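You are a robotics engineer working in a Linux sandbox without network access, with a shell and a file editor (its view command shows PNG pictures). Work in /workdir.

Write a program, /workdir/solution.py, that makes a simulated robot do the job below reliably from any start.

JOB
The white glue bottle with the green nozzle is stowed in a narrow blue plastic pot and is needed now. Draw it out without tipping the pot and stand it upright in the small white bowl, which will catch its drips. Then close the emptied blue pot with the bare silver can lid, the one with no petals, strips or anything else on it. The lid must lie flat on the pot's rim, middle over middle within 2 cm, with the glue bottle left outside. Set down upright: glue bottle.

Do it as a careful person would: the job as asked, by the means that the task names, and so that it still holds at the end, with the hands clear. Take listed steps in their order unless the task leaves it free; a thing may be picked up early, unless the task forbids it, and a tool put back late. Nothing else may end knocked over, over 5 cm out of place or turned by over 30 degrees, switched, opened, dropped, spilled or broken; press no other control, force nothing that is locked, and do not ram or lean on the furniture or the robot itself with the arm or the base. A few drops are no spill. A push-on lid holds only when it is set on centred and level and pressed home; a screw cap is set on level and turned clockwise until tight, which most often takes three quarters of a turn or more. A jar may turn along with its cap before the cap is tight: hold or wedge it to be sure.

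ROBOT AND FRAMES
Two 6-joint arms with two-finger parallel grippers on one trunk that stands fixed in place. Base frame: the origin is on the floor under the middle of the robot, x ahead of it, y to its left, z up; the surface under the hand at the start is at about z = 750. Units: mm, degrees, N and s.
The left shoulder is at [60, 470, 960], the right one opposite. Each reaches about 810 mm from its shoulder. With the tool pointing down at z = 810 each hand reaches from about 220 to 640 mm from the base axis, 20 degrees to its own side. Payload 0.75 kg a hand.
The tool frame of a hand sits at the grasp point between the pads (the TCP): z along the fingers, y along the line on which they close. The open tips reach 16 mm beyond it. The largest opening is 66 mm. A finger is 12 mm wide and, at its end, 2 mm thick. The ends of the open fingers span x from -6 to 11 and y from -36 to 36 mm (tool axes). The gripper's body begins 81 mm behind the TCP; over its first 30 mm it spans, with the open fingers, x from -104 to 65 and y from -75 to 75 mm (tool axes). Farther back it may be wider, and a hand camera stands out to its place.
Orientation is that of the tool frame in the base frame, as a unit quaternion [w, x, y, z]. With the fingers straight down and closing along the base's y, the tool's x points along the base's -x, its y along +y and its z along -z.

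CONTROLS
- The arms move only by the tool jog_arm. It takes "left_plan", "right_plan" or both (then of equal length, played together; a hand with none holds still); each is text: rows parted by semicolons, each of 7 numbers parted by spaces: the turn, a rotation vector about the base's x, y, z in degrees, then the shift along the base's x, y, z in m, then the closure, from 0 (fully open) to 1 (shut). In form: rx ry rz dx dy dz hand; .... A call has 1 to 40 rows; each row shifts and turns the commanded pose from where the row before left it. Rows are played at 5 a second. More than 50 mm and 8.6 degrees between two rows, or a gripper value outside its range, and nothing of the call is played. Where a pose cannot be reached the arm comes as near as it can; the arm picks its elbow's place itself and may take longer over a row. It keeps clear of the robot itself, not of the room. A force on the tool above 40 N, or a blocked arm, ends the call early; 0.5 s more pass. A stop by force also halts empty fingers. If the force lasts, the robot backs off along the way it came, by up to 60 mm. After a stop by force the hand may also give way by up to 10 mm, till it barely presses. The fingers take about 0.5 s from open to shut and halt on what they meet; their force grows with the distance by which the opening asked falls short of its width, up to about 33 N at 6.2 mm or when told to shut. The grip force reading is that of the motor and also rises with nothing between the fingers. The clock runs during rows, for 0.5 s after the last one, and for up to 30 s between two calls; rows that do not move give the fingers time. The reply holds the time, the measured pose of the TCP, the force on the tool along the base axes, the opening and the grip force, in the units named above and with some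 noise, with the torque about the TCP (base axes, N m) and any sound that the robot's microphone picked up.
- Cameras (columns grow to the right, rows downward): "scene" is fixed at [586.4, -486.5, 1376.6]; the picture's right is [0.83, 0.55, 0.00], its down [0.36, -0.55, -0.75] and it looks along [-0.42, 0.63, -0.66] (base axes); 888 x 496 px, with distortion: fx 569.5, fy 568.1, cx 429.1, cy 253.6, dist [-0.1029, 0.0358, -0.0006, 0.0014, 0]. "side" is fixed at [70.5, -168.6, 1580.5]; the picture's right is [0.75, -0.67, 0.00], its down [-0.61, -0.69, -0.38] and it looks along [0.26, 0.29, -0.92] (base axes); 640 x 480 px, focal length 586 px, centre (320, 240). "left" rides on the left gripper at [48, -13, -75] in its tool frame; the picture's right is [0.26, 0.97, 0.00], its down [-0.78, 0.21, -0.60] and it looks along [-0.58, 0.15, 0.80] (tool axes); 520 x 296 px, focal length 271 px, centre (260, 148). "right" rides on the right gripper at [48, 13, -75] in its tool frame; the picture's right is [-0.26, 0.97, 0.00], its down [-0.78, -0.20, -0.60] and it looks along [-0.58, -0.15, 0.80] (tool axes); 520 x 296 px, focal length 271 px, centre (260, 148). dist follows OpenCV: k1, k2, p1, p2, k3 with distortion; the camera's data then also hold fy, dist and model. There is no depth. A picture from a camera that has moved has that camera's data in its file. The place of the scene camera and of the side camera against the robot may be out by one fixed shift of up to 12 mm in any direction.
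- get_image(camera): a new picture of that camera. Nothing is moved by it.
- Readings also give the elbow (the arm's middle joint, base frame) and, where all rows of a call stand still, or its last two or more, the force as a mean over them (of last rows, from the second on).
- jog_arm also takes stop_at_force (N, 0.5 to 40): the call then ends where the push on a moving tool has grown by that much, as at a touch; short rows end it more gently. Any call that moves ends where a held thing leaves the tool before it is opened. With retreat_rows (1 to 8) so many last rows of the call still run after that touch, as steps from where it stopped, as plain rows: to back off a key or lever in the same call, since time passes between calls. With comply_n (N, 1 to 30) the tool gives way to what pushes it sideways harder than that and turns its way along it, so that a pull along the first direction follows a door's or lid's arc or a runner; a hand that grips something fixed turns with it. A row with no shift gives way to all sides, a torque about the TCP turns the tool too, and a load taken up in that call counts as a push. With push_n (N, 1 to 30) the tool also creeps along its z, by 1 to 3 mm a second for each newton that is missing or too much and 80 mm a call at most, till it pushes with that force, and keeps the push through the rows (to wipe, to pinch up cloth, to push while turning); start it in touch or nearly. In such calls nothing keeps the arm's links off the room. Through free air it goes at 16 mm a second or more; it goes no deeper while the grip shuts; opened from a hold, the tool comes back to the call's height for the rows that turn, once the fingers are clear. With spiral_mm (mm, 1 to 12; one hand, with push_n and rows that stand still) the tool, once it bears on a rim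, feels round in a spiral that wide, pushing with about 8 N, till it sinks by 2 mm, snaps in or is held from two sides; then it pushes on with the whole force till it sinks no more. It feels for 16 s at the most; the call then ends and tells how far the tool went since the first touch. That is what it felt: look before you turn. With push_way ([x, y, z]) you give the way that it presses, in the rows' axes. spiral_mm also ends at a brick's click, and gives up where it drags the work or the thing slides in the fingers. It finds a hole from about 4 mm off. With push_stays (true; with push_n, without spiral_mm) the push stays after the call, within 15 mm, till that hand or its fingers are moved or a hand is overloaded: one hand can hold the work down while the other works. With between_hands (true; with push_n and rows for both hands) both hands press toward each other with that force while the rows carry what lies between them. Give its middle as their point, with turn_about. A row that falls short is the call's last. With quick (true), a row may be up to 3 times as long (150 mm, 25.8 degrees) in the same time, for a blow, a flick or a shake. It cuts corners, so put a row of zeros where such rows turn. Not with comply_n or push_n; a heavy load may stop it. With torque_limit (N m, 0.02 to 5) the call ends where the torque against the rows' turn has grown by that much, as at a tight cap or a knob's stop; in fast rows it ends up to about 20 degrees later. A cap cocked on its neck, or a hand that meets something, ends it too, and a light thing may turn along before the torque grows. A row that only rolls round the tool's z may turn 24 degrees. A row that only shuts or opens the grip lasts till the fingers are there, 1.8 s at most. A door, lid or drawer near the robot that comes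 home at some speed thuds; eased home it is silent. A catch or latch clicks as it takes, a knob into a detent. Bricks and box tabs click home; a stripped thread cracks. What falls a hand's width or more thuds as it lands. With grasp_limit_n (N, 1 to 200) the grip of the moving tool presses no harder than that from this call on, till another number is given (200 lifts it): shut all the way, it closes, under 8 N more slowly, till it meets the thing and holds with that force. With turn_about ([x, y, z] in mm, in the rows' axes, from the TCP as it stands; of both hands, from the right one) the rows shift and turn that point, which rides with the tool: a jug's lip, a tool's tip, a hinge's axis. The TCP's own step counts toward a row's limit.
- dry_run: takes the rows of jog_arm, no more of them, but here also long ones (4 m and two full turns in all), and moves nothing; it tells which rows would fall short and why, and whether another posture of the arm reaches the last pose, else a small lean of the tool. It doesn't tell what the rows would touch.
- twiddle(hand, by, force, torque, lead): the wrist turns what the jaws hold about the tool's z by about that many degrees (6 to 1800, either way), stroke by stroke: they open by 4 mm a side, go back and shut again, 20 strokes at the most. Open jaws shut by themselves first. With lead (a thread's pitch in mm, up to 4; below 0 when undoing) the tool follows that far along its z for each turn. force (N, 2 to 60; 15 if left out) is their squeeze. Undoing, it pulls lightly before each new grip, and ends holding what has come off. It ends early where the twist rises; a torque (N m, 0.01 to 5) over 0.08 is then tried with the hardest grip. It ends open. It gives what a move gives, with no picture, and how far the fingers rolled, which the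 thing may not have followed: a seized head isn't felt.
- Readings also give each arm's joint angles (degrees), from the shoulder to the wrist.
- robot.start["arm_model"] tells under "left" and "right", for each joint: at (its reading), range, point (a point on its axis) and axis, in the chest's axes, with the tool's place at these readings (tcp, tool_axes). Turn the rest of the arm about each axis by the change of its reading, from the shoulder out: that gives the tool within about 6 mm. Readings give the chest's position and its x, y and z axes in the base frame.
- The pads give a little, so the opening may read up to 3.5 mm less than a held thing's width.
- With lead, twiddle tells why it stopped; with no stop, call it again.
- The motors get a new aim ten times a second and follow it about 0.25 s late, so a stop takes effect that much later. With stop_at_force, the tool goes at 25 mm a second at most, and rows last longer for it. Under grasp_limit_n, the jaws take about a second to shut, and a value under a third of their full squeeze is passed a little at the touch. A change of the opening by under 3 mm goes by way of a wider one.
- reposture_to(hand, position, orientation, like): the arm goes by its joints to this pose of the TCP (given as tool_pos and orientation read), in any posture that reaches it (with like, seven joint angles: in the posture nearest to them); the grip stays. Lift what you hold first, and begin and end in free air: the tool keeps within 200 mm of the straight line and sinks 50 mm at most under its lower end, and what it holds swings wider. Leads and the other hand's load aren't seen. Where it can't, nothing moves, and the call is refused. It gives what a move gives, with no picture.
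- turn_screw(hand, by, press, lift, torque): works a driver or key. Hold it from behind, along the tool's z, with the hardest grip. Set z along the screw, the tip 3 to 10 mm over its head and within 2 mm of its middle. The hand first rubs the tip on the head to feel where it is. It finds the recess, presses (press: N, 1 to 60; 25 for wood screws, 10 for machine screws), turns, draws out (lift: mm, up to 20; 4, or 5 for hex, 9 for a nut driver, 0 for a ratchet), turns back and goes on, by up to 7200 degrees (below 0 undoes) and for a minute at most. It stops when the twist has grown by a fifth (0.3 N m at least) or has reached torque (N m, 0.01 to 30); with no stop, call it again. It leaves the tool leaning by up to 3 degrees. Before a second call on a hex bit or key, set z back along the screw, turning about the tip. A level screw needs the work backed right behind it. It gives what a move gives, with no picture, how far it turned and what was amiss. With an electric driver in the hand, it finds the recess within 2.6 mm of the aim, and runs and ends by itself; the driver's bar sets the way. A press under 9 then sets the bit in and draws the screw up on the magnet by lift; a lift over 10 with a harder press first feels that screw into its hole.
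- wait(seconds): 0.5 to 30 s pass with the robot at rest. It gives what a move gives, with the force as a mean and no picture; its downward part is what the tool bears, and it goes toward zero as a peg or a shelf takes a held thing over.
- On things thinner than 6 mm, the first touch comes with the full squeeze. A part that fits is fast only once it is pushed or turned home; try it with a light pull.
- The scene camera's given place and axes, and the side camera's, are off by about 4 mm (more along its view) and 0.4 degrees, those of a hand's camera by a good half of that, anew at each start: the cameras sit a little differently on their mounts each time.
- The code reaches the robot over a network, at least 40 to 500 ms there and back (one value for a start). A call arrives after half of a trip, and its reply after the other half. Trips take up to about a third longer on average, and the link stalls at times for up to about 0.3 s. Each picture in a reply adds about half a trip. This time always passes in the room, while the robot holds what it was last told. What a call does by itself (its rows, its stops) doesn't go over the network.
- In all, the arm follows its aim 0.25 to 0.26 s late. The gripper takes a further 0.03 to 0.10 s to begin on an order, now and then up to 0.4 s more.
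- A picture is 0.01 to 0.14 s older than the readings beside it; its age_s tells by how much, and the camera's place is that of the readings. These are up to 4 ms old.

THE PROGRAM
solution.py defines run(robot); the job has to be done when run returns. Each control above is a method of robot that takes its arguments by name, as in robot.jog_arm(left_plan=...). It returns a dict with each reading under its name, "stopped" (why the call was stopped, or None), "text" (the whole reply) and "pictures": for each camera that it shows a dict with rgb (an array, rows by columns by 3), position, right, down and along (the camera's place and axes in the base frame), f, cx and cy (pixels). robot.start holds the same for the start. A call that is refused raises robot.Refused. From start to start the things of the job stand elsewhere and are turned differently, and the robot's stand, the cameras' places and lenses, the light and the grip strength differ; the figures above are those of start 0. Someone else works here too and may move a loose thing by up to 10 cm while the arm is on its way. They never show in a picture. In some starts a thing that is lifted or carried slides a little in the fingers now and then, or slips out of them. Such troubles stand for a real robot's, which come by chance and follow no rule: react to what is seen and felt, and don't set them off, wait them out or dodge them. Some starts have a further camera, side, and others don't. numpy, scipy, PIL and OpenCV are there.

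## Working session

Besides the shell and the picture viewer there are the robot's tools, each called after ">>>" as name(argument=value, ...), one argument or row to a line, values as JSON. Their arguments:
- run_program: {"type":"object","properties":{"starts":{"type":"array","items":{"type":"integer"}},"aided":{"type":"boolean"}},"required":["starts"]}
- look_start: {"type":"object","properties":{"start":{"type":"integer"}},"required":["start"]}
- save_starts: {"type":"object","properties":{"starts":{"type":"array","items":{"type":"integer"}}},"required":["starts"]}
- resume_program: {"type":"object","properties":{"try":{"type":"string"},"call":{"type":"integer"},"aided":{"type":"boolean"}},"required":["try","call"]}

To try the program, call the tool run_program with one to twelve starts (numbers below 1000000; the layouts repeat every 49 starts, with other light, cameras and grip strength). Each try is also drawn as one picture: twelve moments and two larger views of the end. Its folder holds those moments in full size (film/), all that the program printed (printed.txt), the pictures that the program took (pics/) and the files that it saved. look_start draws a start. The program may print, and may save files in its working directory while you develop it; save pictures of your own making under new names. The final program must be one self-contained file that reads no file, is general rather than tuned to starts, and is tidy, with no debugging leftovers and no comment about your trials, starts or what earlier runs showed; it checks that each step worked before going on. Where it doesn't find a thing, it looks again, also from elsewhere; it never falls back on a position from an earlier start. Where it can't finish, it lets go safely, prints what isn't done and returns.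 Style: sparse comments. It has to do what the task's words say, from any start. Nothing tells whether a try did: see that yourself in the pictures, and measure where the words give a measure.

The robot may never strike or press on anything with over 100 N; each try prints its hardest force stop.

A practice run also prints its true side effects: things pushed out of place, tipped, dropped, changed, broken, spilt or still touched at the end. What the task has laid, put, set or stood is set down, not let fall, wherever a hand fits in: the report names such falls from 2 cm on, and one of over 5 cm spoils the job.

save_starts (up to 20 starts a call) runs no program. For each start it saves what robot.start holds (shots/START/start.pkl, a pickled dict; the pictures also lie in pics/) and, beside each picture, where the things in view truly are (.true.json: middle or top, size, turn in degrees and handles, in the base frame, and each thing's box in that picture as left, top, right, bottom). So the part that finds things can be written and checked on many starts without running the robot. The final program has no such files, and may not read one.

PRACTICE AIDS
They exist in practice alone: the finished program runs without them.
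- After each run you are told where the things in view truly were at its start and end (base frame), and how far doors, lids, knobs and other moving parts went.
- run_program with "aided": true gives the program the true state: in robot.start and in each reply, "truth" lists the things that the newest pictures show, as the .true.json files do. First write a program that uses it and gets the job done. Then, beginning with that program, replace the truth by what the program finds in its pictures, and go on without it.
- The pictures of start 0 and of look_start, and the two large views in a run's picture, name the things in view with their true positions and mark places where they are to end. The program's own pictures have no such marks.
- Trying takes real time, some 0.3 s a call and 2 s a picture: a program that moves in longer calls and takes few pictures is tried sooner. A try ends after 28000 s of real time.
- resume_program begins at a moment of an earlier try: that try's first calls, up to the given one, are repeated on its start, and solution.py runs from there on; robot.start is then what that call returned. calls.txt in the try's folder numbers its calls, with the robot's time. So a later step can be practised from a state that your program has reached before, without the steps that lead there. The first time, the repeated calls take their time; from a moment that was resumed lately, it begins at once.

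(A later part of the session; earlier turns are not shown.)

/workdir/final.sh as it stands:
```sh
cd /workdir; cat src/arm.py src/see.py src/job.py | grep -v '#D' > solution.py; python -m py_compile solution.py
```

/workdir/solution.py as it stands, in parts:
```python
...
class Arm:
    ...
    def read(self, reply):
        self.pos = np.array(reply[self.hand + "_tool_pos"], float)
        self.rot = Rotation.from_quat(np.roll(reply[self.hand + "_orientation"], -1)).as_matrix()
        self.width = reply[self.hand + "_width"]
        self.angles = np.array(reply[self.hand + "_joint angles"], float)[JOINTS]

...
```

```bash
cd /workdir; sed -n 1,330p src/job.py
```

```text
# Points in the tool frame: the left camera, what it looks at from afar, the pads' middle, the fingertips,
# their lower corner when the hand is pitched, and a held lid's middle.
EYE = np.array([48.0, -13.0, -75.0])
SIGHT = EYE + 330 * np.array([-0.57, 0.09, 0.82])
PAD = np.array([2.5, 0.0, 9.0])
TIPS = np.array([3.0, 0.0, 16.0])
CORNER = np.array([-2.0, 0.0, 16.0])
HELD_LID = TIPS + [0, 0, 34]

BOWL_DEPTH = 30.0
ROUND_COLLAR, COLLAR_GRIP = 1 - 43 / 66, 1 - 22.5 / 66
SHOULDER = np.array([60.0, 470.0, 960.0])
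STATIONS = [(400, 60, 1040), (310, 230, 1040), (340, -110, 1030), (480, 200, 1040)]
LOOKING_POSTURE = np.array([40, 35, 60, 25, 55, 130])
LEVEL_POSTURES = [(10, 33, 125, -80, -79, 100), (10, 33, 125, 100, 79, -80)]
# Pixels of the left camera that its two fingers cover when open and when shut; the right camera is its mirror image.
FINGERS = np.array([[[(-9, 76), (177, 61), (177, 93), (55, 305), (-9, 305)],
                     [(347, 106), (335, 128), (370, 305), (640, 305), (560, 215)]],
                    [[(-9, 118), (262, 84), (258, 112), (218, 305), (-9, 305)],
                     [(274, 82), (263, 110), (266, 305), (640, 305), (560, 215)]]])


def facing(place, pitch=55):
    """Axes for the left hand at a place: off its shoulder's bearing to spare the wrist's limit, flatter far out."""
    far = np.clip((apart(place, SHOULDER) - 630) / 100, 0, 1.25)
    return tool_axes(bearing(place - SHOULDER) - 31 + 17 * far, min(pitch, 55 - 22 * far), 180)


def apart(one, other):
    return np.linalg.norm(one[..., :2] - other[..., :2], axis=-1)


def hand_points(side):
    """Points on the outside of a gripper, its camera and its wrist, in the tool frame."""
    body = [*product((-25, 0, 25), (-75, -35, 35, 75)), *product((-104, -65), (-25, 25))]
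    return np.array([(x, y, z) for z in (-81, -111) for x, y in body]
                    + [(x, y - 13 * side, z) for x, y, z in product((35, 65), (-21, 21), (-55, -111))]
                    + [(*35 * ray, z) for z in (-150, -200) for ray in RAYS[::10]]
                    + [(0, -30, 0), (0, 30, 0), (0, -50, -40), (0, 50, -40)])


def fingers(arm):
    outlines = FINGERS[1] + (FINGERS[0] - FINGERS[1]) * arm.width / 66
    return [260, 0] + (outlines - [260, 0]) * [arm.side, 1]


def holds_collar(arm):
    return arm.closure == COLLAR_GRIP and arm.width > 23.5


def clearance(points, obstacles):
    """The least gap between each set of points and upright cylinders, which are given as place, radius and top."""
    gaps = [np.maximum(apart(points, place) - radius, points[..., 2] - top) for place, radius, top in obstacles]
    return np.min(gaps, axis=(0, -1))


def persist(step, tries):
    """Repeat a step, which starts from whatever it finds, till it reports its work done."""
    failure = Trouble("its result didn't hold")
    for _ in range(tries):
        try:
            if step():
                return
        except Lost:
            raise
        except Trouble as trouble:
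            note("TROUBLE", trouble)  #D
            failure = trouble
    raise failure


class Job:
    def __init__(self, robot):
        self.robot = robot
        self.left, self.right = Arm(robot, "left"), Arm(robot, "right")
        self.fixed = [camera for camera in ("scene", "side") if camera in robot.start["pictures"]]
        self.places, self.raising_grips = {}, []
        self.foot, self.spine = np.zeros(3), UP
        self.jar = self.right_shift = self.pinch_pose = None
        self.lid_azimuth = 75
        self.bottle_set = False

    @property
    def has_bottle(self):
        return holds_collar(self.left)

    @property
    def has_lid(self):
        return self.right.closure == 1 and self.right.width > 0.15

    def obstacles(self):
        sizes = {POT.name: (32, POT.height), LID.name: (48, LID.height), BOWL.name: (50, BOWL.height)}
        return [(self.places[name], *size) for name, size in sizes.items() if name in self.places]

    # Looking

    def look(self, camera):
        view = View(self.robot.get_image(camera=camera)["pictures"][camera])
        if camera == "left" and self.has_bottle:
            self.check_hold(view)
        elif camera not in self.fixed:
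            view.hide(fingers(getattr(self, camera)), 0.6)
        return view

    def note_hold(self, bottle):
        undo = self.left.true_axes.T
        self.foot[:], self.spine = undo @ (bottle.place - FOOT * bottle.axis - self.left.pos), undo @ bottle.axis

    def check_hold(self, view):
        """See how the bottle now hangs in the fingers, then leave it and them out of the picture."""
        arm = self.left
        bottle = Track(arm, HELD, arm.point(self.foot + FOOT * self.spine), [2, 2, 12], 3, arm.true_axes @ self.spine, learns=False)
        if bottle.update(view):
            self.note_hold(bottle)
        note("  hold", self.foot)  #D
        centres, axes = bottle.beside(view, np.outer([0, -13, 13], heading(bearing(arm.rot[:, 2]))))
        view.hide([*fingers(arm), view.hull(centres[0], axes[0], [(4, 37), (14.5, 9), (14.5, -9)])[0],
                   *view.hull(centres, axes, [(11, -26), (11, -FOOT)])[0]], 0.2)

    def approach(self, track, offset, axes, tip, within):
        """Line a point of the tool up with a tracked thing, looking anew after each move."""
        arm = track.arm
        for _ in range(6):
            arm.go(track.place + offset, axes, 12, within / 2 + 0.5, tip)
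            if not track.update(self.look(arm.hand)):
                raise Trouble("the %s was lost from sight" % track.thing.name)
            note("  miss", arm.point(tip) - track.place - offset)  #D
            if np.linalg.norm(arm.point(tip) - track.place - offset) < within:
                return
            if within < 5 and apart(arm.point(tip), track.place + offset) > 15:
                raise Trouble("the %s has moved" % track.thing.name)
        raise Trouble("the hand won't line up with the %s" % track.thing.name)

    def glide(self, spot, axes):
        """Take the empty left hand up, then over the table to a pose for looking."""
        arm = self.left
        arm.rise(min(spot[2], 990))
        if arm.closure:
            arm.grip(0)
        if arm.aim_known and arm.angles[4:].min() > 0 and arm.follows(arm.line(spot, axes, 50), arm.angles):
            arm.go(spot, axes, 30, 10)
        elif not arm.swing_to(spot, axes, [LOOKING_POSTURE]):
            raise Trouble("the left arm can't turn its camera to the table")

    def stow(self, arm):
        """Take an empty hand up and out of the other's way."""
        arm.rise(1000)
        if not arm.swing_to(np.array([330.0, 380 * arm.side, 1050]), tool_axes(-20 * arm.side, 90, 0), [arm.zero]):
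            raise Trouble("the %s arm can't get out of the way" % arm.hand)

    def views(self):
        return [self.look(camera) for camera in [*self.fixed, "left"]]

    def survey(self, station):
        spot = np.array(station, float)
        self.glide(spot, facing(spot))
        return self.views()

    def hover(self, place):
        spot = np.r_[place[:2], 985] - max(apart(place, SHOULDER) - 720, 0) * heading(bearing(place - SHOULDER))
        self.glide(spot, facing(spot))
        return self.look("left")

    def guesses(self, thing, views):
        """The likeliest places of a thing in views of the whole table, best first."""
        evidence = pooled(thing, views)
        if thing.name in self.places:
            evidence *= np.where(apart(AREA, self.places[thing.name]) < 140, 1, 0.6)
        if thing is LID and BOWL.name in self.places:
            evidence[apart(AREA, self.places[BOWL.name]) < 75] = 0
        found = []
        while len(found) < 2 and evidence.max() > thing.hint:
            found.append(np.r_[AREA[np.unravel_index(evidence.argmax(), evidence.shape)], thing.height])
            note("survey", thing.name, found[-1], "%.2f" % evidence.max())  #D
            evidence[apart(AREA, found[-1]) < 60] = 0
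        if thing is BOTTLE and not found:
            return [collar for collar, _ in bottle_poses(views)[:3]]
        return found

    def take_stock(self, *things):
        views = self.survey(STATIONS[0])
        for thing in things:
            for guess in self.guesses(thing, views)[:1]:
                self.places[thing.name] = guess

    def locate(self, thing, inspect):
        """Look closely where the thing is thought to be, then wherever fresh views from other sides suggest it."""
        fresh = (guess for station in STATIONS for guess in self.guesses(thing, self.survey(station)))
        for guess in chain([self.places[thing.name]] if thing.name in self.places else [], fresh):
            track = inspect(thing, guess)
            if track:
                self.places[thing.name] = guess if apart(guess, track.place) < 50 else np.r_[track.place[:2], guess[2]]
                return track
            note("guess", thing.name, guess, "failed")  #D
        raise Lost("the %s can't be found" % thing.name)

    def upright_in(self, view, thing, guess, known=False):
        track = Track(self.left, thing, np.r_[guess[:2], thing.height], [20, 20, 15])
        return track if track.update(view, known) and abs(track.place[2] - thing.height) < 25 else None

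    def inspect_bowl(self, thing, guess):
        return self.upright_in(self.hover(guess), thing, guess)

    def lying_in(self, view):
        """The best fit of a fallen bottle in a view, if there is one; flat on the table is the likeliest."""
        fits = []
        for collar, axis in bottle_poses([view])[:4]:
            flat = abs(axis[2]) < 0.1 and collar[2] < TABLE + 20
            fallen = Track(self.left, FALLEN, collar, [12, 12, 4 if flat else 10], [8, 1 if flat else 8], axis, learns=False)
            if lean_of(axis) > 35 and fallen.update(view, known=False):
                fits.append((fallen.score + 0.12 * flat, fallen))
        return max(fits, key=lambda fit: fit[0])[1] if fits else None

    def inspect_bottle(self, thing, guess):
        """The bottle standing at a place, confirmed from close above its nozzle; or else twice seen lying nearby."""
        known = self.bottle_set and apart(guess, self.places[BOWL.name]) < 30
        for _ in range(2):
            view = self.hover(guess)
            fallen, standing = self.lying_in(view), self.upright_in(view, thing, guess, known)
            if standing and not (fallen and fallen.score > standing.score + 0.22):
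                self.left.go(np.r_[standing.place[:2], thing.height + 52], facing(standing.place), 15, 5, CORNER)
                return standing if standing.update(self.look("left"), known) and abs(standing.place[2] - thing.height) < 22 else None
            if not fallen:
                return None
            guess = fallen.place + 19 * fallen.axis
        return fallen

    # The bottle

    def stands_in_bowl(self, bottle):
        bowl = Track(self.left, BOWL, bottle.place - (FOOT - BOWL_DEPTH) * UP, [8, 8, 5])
        found = bowl.update(bottle.view)
        note("stands", found, bottle.place - bowl.place)  #D
        return found and apart(bottle.place, bowl.place) < 18 and lean_of(bottle.axis) < 8

    def flat_faces_on(self, bottle):
        """Whether the bottle's broad shoulders run along the fingers, so that these can reach down past the collar."""
        across = self.left.true_axes[:, 1]
        spots, _ = bottle.beside(bottle.view, 21 * np.array([across, -across, np.cross(across, UP), np.cross(UP, across)]) - 22 * UP)
        pale = bottle.view.sample("pale", bottle.view.pixels(spots[:, :2] / spots[:, 2:]))
        note("flat", np.round(pale * 100))  #D
        return pale[2:].min() > pale[:2].min() + 0.05

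    def grip_collar(self, arm):
        arm.grip(0.45, COLLAR_GRIP)
        if not holds_collar(arm) or arm.width > 32:
            arm.grip(ROUND_COLLAR)
            raise Trouble("the fingers missed the bottle's collar")

    def take_bottle(self, bottle):
        arm, axes = self.left, facing(bottle.place)
        beside_pot = 25 < apart(bottle.place, self.places[POT.name]) < 110
        depth = 22 if self.flat_faces_on(bottle) and not beside_pot else 9
        arm.grip(ROUND_COLLAR)
        for height, within in ((12, 3), (-depth, 2.5)):
            self.approach(bottle, height * UP, axes, CORNER, within)
        self.note_hold(bottle)
        note("grip", self.foot)  #D
        self.grip_collar(arm)
        gripped_at, hang = arm.pos, np.linalg.norm(self.foot)
        arm.go(gripped_at + 95 * UP, arm.true_axes, 6, 10)
        note("lifted", arm.width)  #D
        self.look("left")
        if not self.has_bottle:
            raise Trouble("the bottle slipped out of the fingers")
        slide = np.linalg.norm(self.foot) - hang
        if slide > min(12, depth - 3):
            arm.go(gripped_at + (slide + 12) * UP, arm.true_axes, 6, 10)
            self.put_down(arm)
            raise Trouble("the bottle keeps sliding in the fingers")

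    def put_down(self, arm):
        if not arm.lower(70):
            raise Trouble("the bottle didn't come to rest")
        self.places[BOTTLE.name] = arm.point(PAD)
        arm.grip(0.5, ROUND_COLLAR)

    def holding_upright(self):
        """The hand's nearest axes in which the held bottle is upright."""
        return turn(np.degrees(np.cross(self.left.true_axes @ self.spine, UP))) @ self.left.true_axes

    def carry_bottle(self, place):
        """Take the bottle over a place, with its foot well above the pot's rim."""
        arm = self.left
        arm.rise(arm.pos[2] + POT.height + 42 - arm.point(self.foot)[2])
        axes = self.holding_upright()
        axes = turn((bearing(facing(place)[:, 2]) - bearing(axes[:, 2])) * UP) @ axes
        arm.go(np.r_[place[:2], arm.point(self.foot)[2]], axes, 20, 15, self.foot)

    def park_bottle(self):
        """Stand the held bottle on a free part of the table."""
        self.left.rise(985)
        self.places[BOWL.name] = (self.guesses(BOWL, self.views()) or [self.places[BOWL.name]])[0]
        spots = np.array([(x, y, 0) for x in range(260, 421, 40) for y in range(-60, 221, 40)])
        spot = spots[clearance(spots[:, None], self.obstacles()).argmax()]
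        self.carry_bottle(spot)
        for height in (40, 18):
            self.look("left")
            self.left.go(spot + (TABLE + height) * UP, self.holding_upright(), 12, 8, self.foot)
        self.put_down(self.left)

    def set_bottle(self, place):
        arm = self.left
        # Right above the bowl the bottle would hide it, so it is first seen from beyond or, far out, from short of it.
        aside = [70, 25, 0] if apart(place, SHOULDER) < 520 else [-80, -75, 0]
        self.carry_bottle(place + turn(bearing(facing(place)[:, 2]) * UP) @ aside)
        bowl = Track(arm, BOWL, place, [7, 7, 4])
        if not bowl.update(self.look("left")):
            raise Trouble("the bowl is no longer where it was")
        arm.go(bowl.place + 75 * UP, self.holding_upright(), 15, 8, self.foot)
        self.approach(bowl, -10 * UP, self.holding_upright(), self.foot, 3)
        touched = arm.lower(arm.point(self.foot)[2] - bowl.place[2] + BOWL_DEPTH + 20)
        self.look("left")
        note("down", arm.point(self.foot) - bowl.place)  #D
        if not (touched and self.has_bottle and arm.point(self.foot)[2] < bowl.place[2] - BOWL_DEPTH / 2):
            raise Trouble("the bottle didn't come to rest in the bowl")
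        self.places[BOTTLE.name], self.bottle_set = self.places[BOWL.name], True
        arm.grip(0.5, ROUND_COLLAR)

    def plan_raising(self, arm, bottle):
        """A posture, and poses of collar and hand, that turn a fallen bottle up with its foot on the table, clear of everything."""
        hand, near = hand_points(arm.side) - PAD, self.obstacles()
        foot, azimuth, lean = bottle.place - FOOT * bottle.axis, bearing(bottle.axis), lean_of(bottle.axis)
        # Nothing is known of what stands beyond the pot, so that is kept clear of, like the robot's own base.
        bounds = [(self.places[POT.name] + [1070, 0, 0], 1000, 810), (np.array([-825, 0, 0]), 1000, 850)]
        parts = np.linspace(0, 1, 7)[:, None]
        spots = [np.r_[foot[:2] + shift, TABLE + 10] for shift in [(0, 0), *45 * RAYS[::5], *90 * RAYS[::5]]]
        options = []
```

```bash
cd /workdir; sed -n 330,600p src/job.py; cat src/rec.py
```

```text
        options = []
        for swing in range(-160, 161, 32):
            frames = np.array([leaning(azimuth + part * swing, (1 - part) * lean) for part in parts[:, 0]])
            for pitch, roll, spot in product((-10, 5, 20, 35), (0, 180), spots):
                collars = foot + parts * (spot - foot) + FOOT * frames[:, :, 2]
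                axes = frames @ tool_axes(0, pitch, roll)
                gaps = clearance(collars[:, None] + hand @ axes.transpose(0, 2, 1), [*near, *bounds, (foot, 2000, TABLE)])
                room = clearance(collars[:, None] - np.array([[40], [75], [FOOT]]) * frames[:, None, :, 2], near + bounds) - 27
                crowding = (np.maximum(22 - gaps, 0) ** 2).sum() + (parts[:, 0] * np.maximum(15 - room, 0) ** 2).sum()
                effort = 0.3 * abs(swing) + abs(pitch - 20) + apart(spot, foot) / 2 + 300 * self.raising_grips.count((pitch, roll))
                if gaps.min() > 5:
                    options.append((crowding + effort, (pitch, roll), collars, axes))
        for _, grip, collars, axes in sorted(options, key=lambda option: option[0])[:400]:
            poses = list(zip(collars - axes @ PAD, axes))
            poses = [(poses[0][0] + up * UP, axes[0]) for up in (200, 100)] + poses + [(poses[-1][0] + 90 * UP, axes[-1])]
            for roll in (-120, 0, 120):
                posture, reached = arm.solve(*poses[0], np.r_[LOOKING_POSTURE[:5], roll])
                if reached and arm.follows(poses, posture):
                    note("raising", posture, collars[-1], axes[-1][:, 2] * 100, axes[-1][2, 0])  #D
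                    self.raising_grips.append(grip)
                    return arm, posture, collars, axes
        return None

    def raise_bottle(self, bottle):
        """Stand a fallen bottle on the table, from where it can be taken as from the pot."""
        self.take_stock(POT, LID)
        plan = self.plan_raising(self.left, bottle) or self.plan_raising(self.right, bottle)
        if not plan:
            raise Lost("the fallen bottle lies where no hand can get at it")
        arm, posture, collars, axes = plan
        if arm is self.right:
            self.stow(self.left)
        bottle = Track(arm, SIDE_ON, bottle.place, [10, 10, 7], [4, 2], bottle.axis)
        if not arm.swing_to(collars[0] - axes[0] @ PAD + 200 * UP, axes[0], [posture]):
            raise Trouble("the %s arm can't turn to the fallen bottle" % arm.hand)
        try:
            arm.grip(0.2)
            for back, within in ((90, 15), (45, 6), (20, 4), (6, 4)):
                self.approach(bottle, -back * axes[0][:, 2], axes[0], PAD, within)
            arm.lower(12)
            self.grip_collar(arm)
            for collar, rot in zip(collars[1:] + arm.point(PAD) - collars[0], axes[1:]):
                arm.go(collar, rot, 10, 12, PAD)
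        finally:
            if holds_collar(arm):
                self.put_down(arm)
            self.stow(arm)

    def stand_bottle(self):
        """One step on toward the bottle standing in the bowl; True once it is seen to stand there."""
        if self.has_bottle:
            self.park_bottle()
        if self.bottle_set:
            self.bottle_set = self.stands_in_bowl(self.locate(BOTTLE, self.inspect_bottle))
            return self.bottle_set
        bowl = self.locate(BOWL, self.inspect_bowl)
        self.approach(bowl, 165 * UP, facing(bowl.place), PAD, 15)
        bottle = self.locate(BOTTLE, self.inspect_bottle)
        self.places.setdefault(POT.name, np.r_[self.places[BOTTLE.name][:2], POT.height])
        if lean_of(bottle.axis) > 25:
            self.raise_bottle(bottle)
        else:
            self.take_bottle(bottle)
            self.set_bottle(bowl.place)
        return False

    # The lid

    def watch_pot(self, thing, guess):
        """Settle the left hand's camera where it sees the pot and the room above it."""
        arm, axes = self.left, facing(guess, 25)
        if not arm.reaches(guess - axes @ SIGHT, axes):
            return None
        self.glide(guess - axes @ (SIGHT + [0, 50, 50]), axes)
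        pot = Track(arm, thing, guess, [20, 20, 8])
        if not pot.update(self.look("left"), known=False):
            return None
        for beyond in (-50, 0):
            arm.go(pot.place, axes, 25, 8, SIGHT + [0, beyond, beyond])
            if not pot.update(self.look("left")):
                return None
        return pot

    def lid_over(self, pot, view, offset, spread):
        """The lid as the watching camera sees it near this offset from the pot's rim."""
        lid = Track(self.left, LID, pot.place + offset, spread, 5, learns=False)
        if not lid.update(view):
            raise Trouble("the lid doesn't show at the pot")
        return lid

    def check_pot(self, pot, lid, view):
        view.hide([view.hull(*lid.local(view, lid.state), [(52, 0)])[0]], 0.35)
        if not pot.update(view):
            raise Trouble("the pot is no longer where it was")

    def resting_offset(self, pot, lid, height):
        """Where the lid is against the pot if it lies so far above the rim; that spares judging its distance."""
        eye = self.left.point(EYE)
        return eye + (lid.place - eye) * (pot.place[2] + height - eye[2]) / (lid.place[2] - eye[2]) - pot.place

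    def inspect_lid(self, thing, guess):
        arm, axes = self.right, tool_axes(self.lid_azimuth, 15, 90)
        spot = guess + turn(self.lid_azimuth * UP) @ [-140, 70, 130]
        arm.rise(spot[2])
        if arm.aim_known and arm.true_axes[2, 1] > 0.8 and arm.reaches(spot, axes):
            arm.go(spot, axes, 25, 10)
        elif not arm.swing_to(spot, axes, LEVEL_POSTURES):
            return None
        lid = Track(arm, thing, guess, [20, 20, 15])
        return lid if lid.update(self.look("right"), known=False) and abs(lid.place[2] - thing.height) < 28 else None

    def take_lid(self, lid):
        """Pinch the lid's overhanging edge, a little high, so that it is lifted rather than pressed down."""
        arm, axes, way = self.right, tool_axes(self.lid_azimuth, 5, 90), turn(self.lid_azimuth * UP)
        grasp = way @ [-(HELD_LID - TIPS)[2], 0, 7]
        arm.grip(0.5)
        for back, aside, up, within in ((65, 60, 42, 12), (35, 30, 18, 5), (26, 0, 0, 3)):
            self.approach(lid, grasp + way @ [-back, aside, up], axes, TIPS, within)
        self.right_shift = lid.place - self.places[LID.name]
        arm.go(lid.place + grasp, axes, 6, 2, TIPS)
        note("pinch", arm.point(TIPS) - lid.place - grasp)  #D
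        arm.grip(0.8, 1, 1)
        if not self.has_lid:
            self.release_lid()
            raise Trouble("the fingers missed the lid")
        self.pinch_pose = arm.pos, arm.true_axes
        note("pinched", arm.width)  #D

    def release_lid(self):
        arm = self.right
        arm.grip(0.8, 0.5)
        arm.go(arm.pos - 32 * heading(bearing(arm.rot[:, 2])), arm.true_axes, 8, 5)
        arm.rise(arm.pos[2] + 130)

    def plan_carry(self, start, goal):
        """An azimuth, pitch and carrying height that keep lid and hand clear of the jar, the bowl and the bottle."""
        bowl = self.places[BOWL.name]
        obstacles = [(self.jar, 28, LID.height), (bowl, 50, BOWL.height), (bowl, 28, BOTTLE.height), (bowl, 12, BOTTLE.height + 40)]
        load = np.r_[hand_points(-1) - HELD_LID, 47.5 * np.insert(RAYS[::3], 1, 0, 1)]
        options = []
        for azimuth, pitch, height in product(range(20, 135, 10), (4, 10), (100, 160)):
            axes, farther = tool_axes(azimuth, pitch, 90), tool_axes(azimuth + 5, pitch, 90)
            if all(self.right.reaches(goal + up * UP - farther @ HELD_LID, farther) for up in (0, height)):
                poses = [(goal, axes), (goal - 30 * heading(azimuth), axes)]
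                poses += [(middle + height * UP, tool_axes(way, pitch, 90))
                          for middle, way in zip(np.linspace(start, goal, 10), np.linspace(self.lid_azimuth, azimuth, 10))]
                gap = clearance(np.vstack([middle + load @ rot.T for middle, rot in poses]), obstacles)
                options.append((min(gap, 35) - 0.2 * abs(azimuth - 85) - 0.8 * pitch - 0.1 * height, azimuth, pitch, height))
        if not options:
            raise Trouble("the pot is out of the right hand's reach")
        note("plan", np.array(max(options)))  #D
        return max(options)[1:]

    def set_lid(self, pot):
        arm = self.right
        start, goal = np.r_[self.places[LID.name][:2], POT.height], self.places[POT.name]
        azimuth, pitch, height = self.plan_carry(start, goal)
        axes, wanted = tool_axes(azimuth, pitch, 90), -7 * heading(azimuth)
        arm.go(start + self.right_shift + height * UP, arm.true_axes, 8, 10, HELD_LID)
        for up in sorted({height, 100}, reverse=True):
            arm.go(goal + self.right_shift + wanted + up * UP, axes, 15, 10, HELD_LID)
        view = self.look("left")
        lid = self.lid_over(pot, view, wanted + 100 * UP, [15, 15, 10])
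        self.check_pot(pot, lid, view)
        offset = lid.place - pot.place
        note("  offset", offset)  #D
        for up, within in ((100, 15), (45, 8), (22, 4)):
            for _ in range(5):
                if apart(offset, wanted) < within and offset[2] < up + 20 - (up < 100) * 12:
                    break
                before = arm.pos
                arm.go(arm.pos + wanted + up * UP - offset, axes, 10, 2)
                offset = self.lid_over(pot, self.look("left"), offset + arm.pos - before, [4, 4, 4]).place - pot.place
                note("  offset", offset)  #D
        for _ in range(4):
            before = arm.pos
            if not arm.lower(50) or not self.has_lid:
                raise Trouble("the lid didn't come to rest on the pot")
            lid = self.lid_over(pot, self.look("left"), offset + arm.pos - before, [4, 4, 4])
            offset = lid.place - pot.place
            miss = (wanted - self.resting_offset(pot, lid, 1 + 0.4 * pitch)) * [1, 1, 0]
            note("liddown", offset, miss)  #D
            if np.linalg.norm(miss) < 6.5 and abs(miss @ heading(azimuth)) < 4.5:
                break
            before = arm.pos
            arm.go(arm.pos + 12 * UP, axes, 10, 4)
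            arm.go(before + miss + 12 * UP, axes, 10, 1.5)
            offset = offset + arm.pos - before
        self.release_lid()
        self.places[LID.name], self.lid_azimuth = goal, azimuth

    def check_lid(self, pot):
        view = self.look("left")
        lid = self.lid_over(pot, view, np.zeros(3), [8, 8, 6])
        self.check_pot(pot, lid, view)
        offset = self.resting_offset(pot, lid, 1)
        note("closes", offset, lid.place - pot.place, lid.axis * 57)  #D
        if np.linalg.norm(offset) > 16 or abs(lid.place[2] - pot.place[2]) > 22 or lid.axis[2] < np.cos(np.radians(9)):
            raise Trouble("the lid doesn't lie flat on the middle of the pot")

    def close_pot(self):
        if self.has_lid:
            self.right.rise(LID.height + 120)
            self.right.go(self.pinch_pose[0] + 120 * UP, self.pinch_pose[1], 15, 15)
            pot = self.locate(POT, self.watch_pot)
        else:
            lid = self.locate(LID, self.inspect_lid)
            pot = self.locate(POT, self.watch_pot)
            if self.jar is None or apart(self.places[LID.name], self.places[POT.name]) > 60:
                self.jar = self.places[LID.name]
            self.take_lid(lid)
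        self.set_lid(pot)
        self.check_lid(pot)
        return True

    # The whole job

    def begin(self):
        self.stow(self.right)
        self.take_stock(BOTTLE, BOWL, LID)

    def let_go(self):
        """Put down whatever is still held, and lift the hands clear."""
        left, right = self.left, self.right
        if self.has_lid:
            right.rise(LID.height + 120)
            for up in (120, 15):
                right.go(self.pinch_pose[0] + up * UP, self.pinch_pose[1], 12, 5)
            right.lower(40)
            self.release_lid()
        if self.has_bottle:
            self.park_bottle()
        for arm in (left, right):
            arm.rise(1000)


def run(robot):
    job = Job(robot)
    undone = ["standing the glue bottle in the bowl", "closing the pot with the lid"]
    try:
        job.begin()
        persist(job.stand_bottle, 12)
        first = undone.pop(0)
        job.take_stock(POT, LID)
        persist(job.close_pot, 4)
        undone = [first]
        persist(job.stand_bottle, 6)
    except (Trouble, robot.Refused) as trouble:
        print("Not done: %s (%s)." % (" and ".join(undone), trouble))
    try:
        job.let_go()
    except (Trouble, robot.Refused) as trouble:
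        print("The hands aren't clear: %s." % trouble)


import pickle as _pickle
_run = run
_notes = open('notes.txt', 'w')
def note(*a):
    print('#%d' % (len(_REC[0].log) - 1) if _REC else '', *a, file=_notes, flush=True)
_REC = []
class _Rec:
    def __init__(s, robot):
        s._r = robot; s.start = robot.start; s.Refused = robot.Refused; s.log = [('start', {}, robot.start)]; s.last = {}; s.truth = {}; s.notes = {}
        s._note(robot.start)
    def _note(s, r):
        for t in r.get('truth') or []:
            if t['name'] in ('glue bottle', 'plastic pot', 'bowl', 'bare can lid', 'bead jar', 'glue bottle collar'):
                s.truth[t['name']] = t
                key = (tuple(t['centre']), t['tilt'])
                old = s.last.get(t['name'])
                if t['name'] != 'glue bottle collar' and (old is None or np.abs(np.array(old[0]) - key[0]).max() > 1 or abs(old[1] - key[1]) > 1):
                    note('      TRUE', t['name'], t['centre'], 'tilt', t['tilt'], 'yaw', t['yaw']); s.last[t['name']] = key
    def __getattr__(s, name):
        f = getattr(s._r, name)
        def call(**k):
            r = f(**k); s.log.append((name, k, r)); s._note(r)
            if 'sound' in r['text'] or 'heard' in r['text']: note('      SOUND', len(s.log) - 1, [l for l in r['text'].split('\n') if 'sound' in l or 'heard' in l])
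            if r.get('stopped'): note('      STOP', len(s.log) - 1, r['stopped'])
            return r
        return call
def run(robot):
    np.set_printoptions(precision=1, suppress=True, linewidth=200)
    rec = _Rec(robot); _REC.append(rec)
    try: _run(rec)
    finally:
        for _, _, r in rec.log:
            for p in (r.get('pictures') or {}).values():
                if 'rgb' in p and not isinstance(p['rgb'], bytes): p['rgb'] = cv2.imencode('.png', p['rgb'])[1].tobytes()
        _pickle.dump(rec.log, open('log.pkl', 'wb'))

DROPS = []
_set = Job.set_bottle
def _dropping(self, place):
    if DROPS:
        part = DROPS.pop(0); arm = self.left
        if part is None: part = np.random.default_rng(int(abs(self.robot.start['left_tool_pos'][0]) * 10)).uniform(0.25, 0.8)
        here = arm.point(self.foot); goal = here + part * (place - here) * [1, 1, 0]
        arm.aim = (arm.aim[0], arm.aim[1])
        arm.go(goal, self.holding_upright(), 20, 15, self.foot)
        arm.closure = 0.4; arm.play([(arm.aim[0] + (place - here) * [0.08, 0.08, 0], arm.aim[1])] * 2); arm.grip(0.4, 0.4)
        raise Trouble('forced drop %.2f' % part)
    _set(self, place)
Job.set_bottle = _dropping

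LAYS = [1]
_set2 = Job.set_bottle
def _laying(self, place):
    if LAYS:
        LAYS.pop(); arm = self.left; seed = int(abs(self.robot.start['left_tool_pos'][0]) * 10); rng = np.random.default_rng(seed)
        right = seed % 2
        while True:
            spot = np.array([rng.uniform(260, 430), rng.uniform(-60, 60) if right else rng.uniform(-40, 220), 0]); az = rng.uniform(-170, -60) if right else rng.uniform(0, 360)
            line = spot + np.outer([0, 40, 80, 120, 165], heading(az)) + 764 * UP
            if clearance(line[None], self.obstacles())[0] > 42 and line[:, 0].min() > 225 and line[:, 0].max() < self.places[POT.name][0] + 20: break
        if right:
            _plan = Job.plan_raising
            Job.plan_raising = lambda job, a, b: (_plan(job, job.right, b) or _plan(job, job.left, b)) if a is job.left else None
        self.carry_bottle(spot)
        axes = turn(26 * np.cross(UP, heading(az))) @ self.holding_upright()
        arm.go(spot + 790 * UP, self.holding_upright(), 15, 10, self.foot)
        arm.go(spot + 775 * UP, axes, 15, 10, self.foot)
        arm.lower(30); arm.grip(0.3, 0, 0, 0)
        raise Trouble('forced lay %s az %.0f right %d' % (spot, az, right))
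    _set2(self, place)
Job.set_bottle = _laying
```

```bash
cd /workdir; sed -i 's/^LAYS = \[1\]/LAYS = []/' src/rec.py; sh final.sh; grep -nE "note\(|#D|pickle|open\(|truth" solution.py; awk 'length>135 {print FILENAME": "FNR": "length}' solution.py; wc -l solution.py; python -m pyflakes solution.py 2>&1 | head; python - <<'E'
import ast,re
s=open('solution.py').read()
t=ast.parse(s)
names=[n.name for n in ast.walk(t) if isinstance(n,(ast.FunctionDef,ast.ClassDef))]
names+=[x.id for n in t.body if isinstance(n,ast.Assign) for tt in n.targets for x in ast.walk(tt) if isinstance(x,ast.Name)]
for n in names:
    if len(re.findall(r'\b'+n+r'\b',s))<2: print('unused',n)
for a in set(re.findall(r'self\.(\w+)',s)):
    if len(re.findall(r'\b'+a+r'\b',s))<2: print('attr',a)
E
```

```text
solution.py: 325: 138
1050 solution.py
python3.13: No module named pyflakes
```

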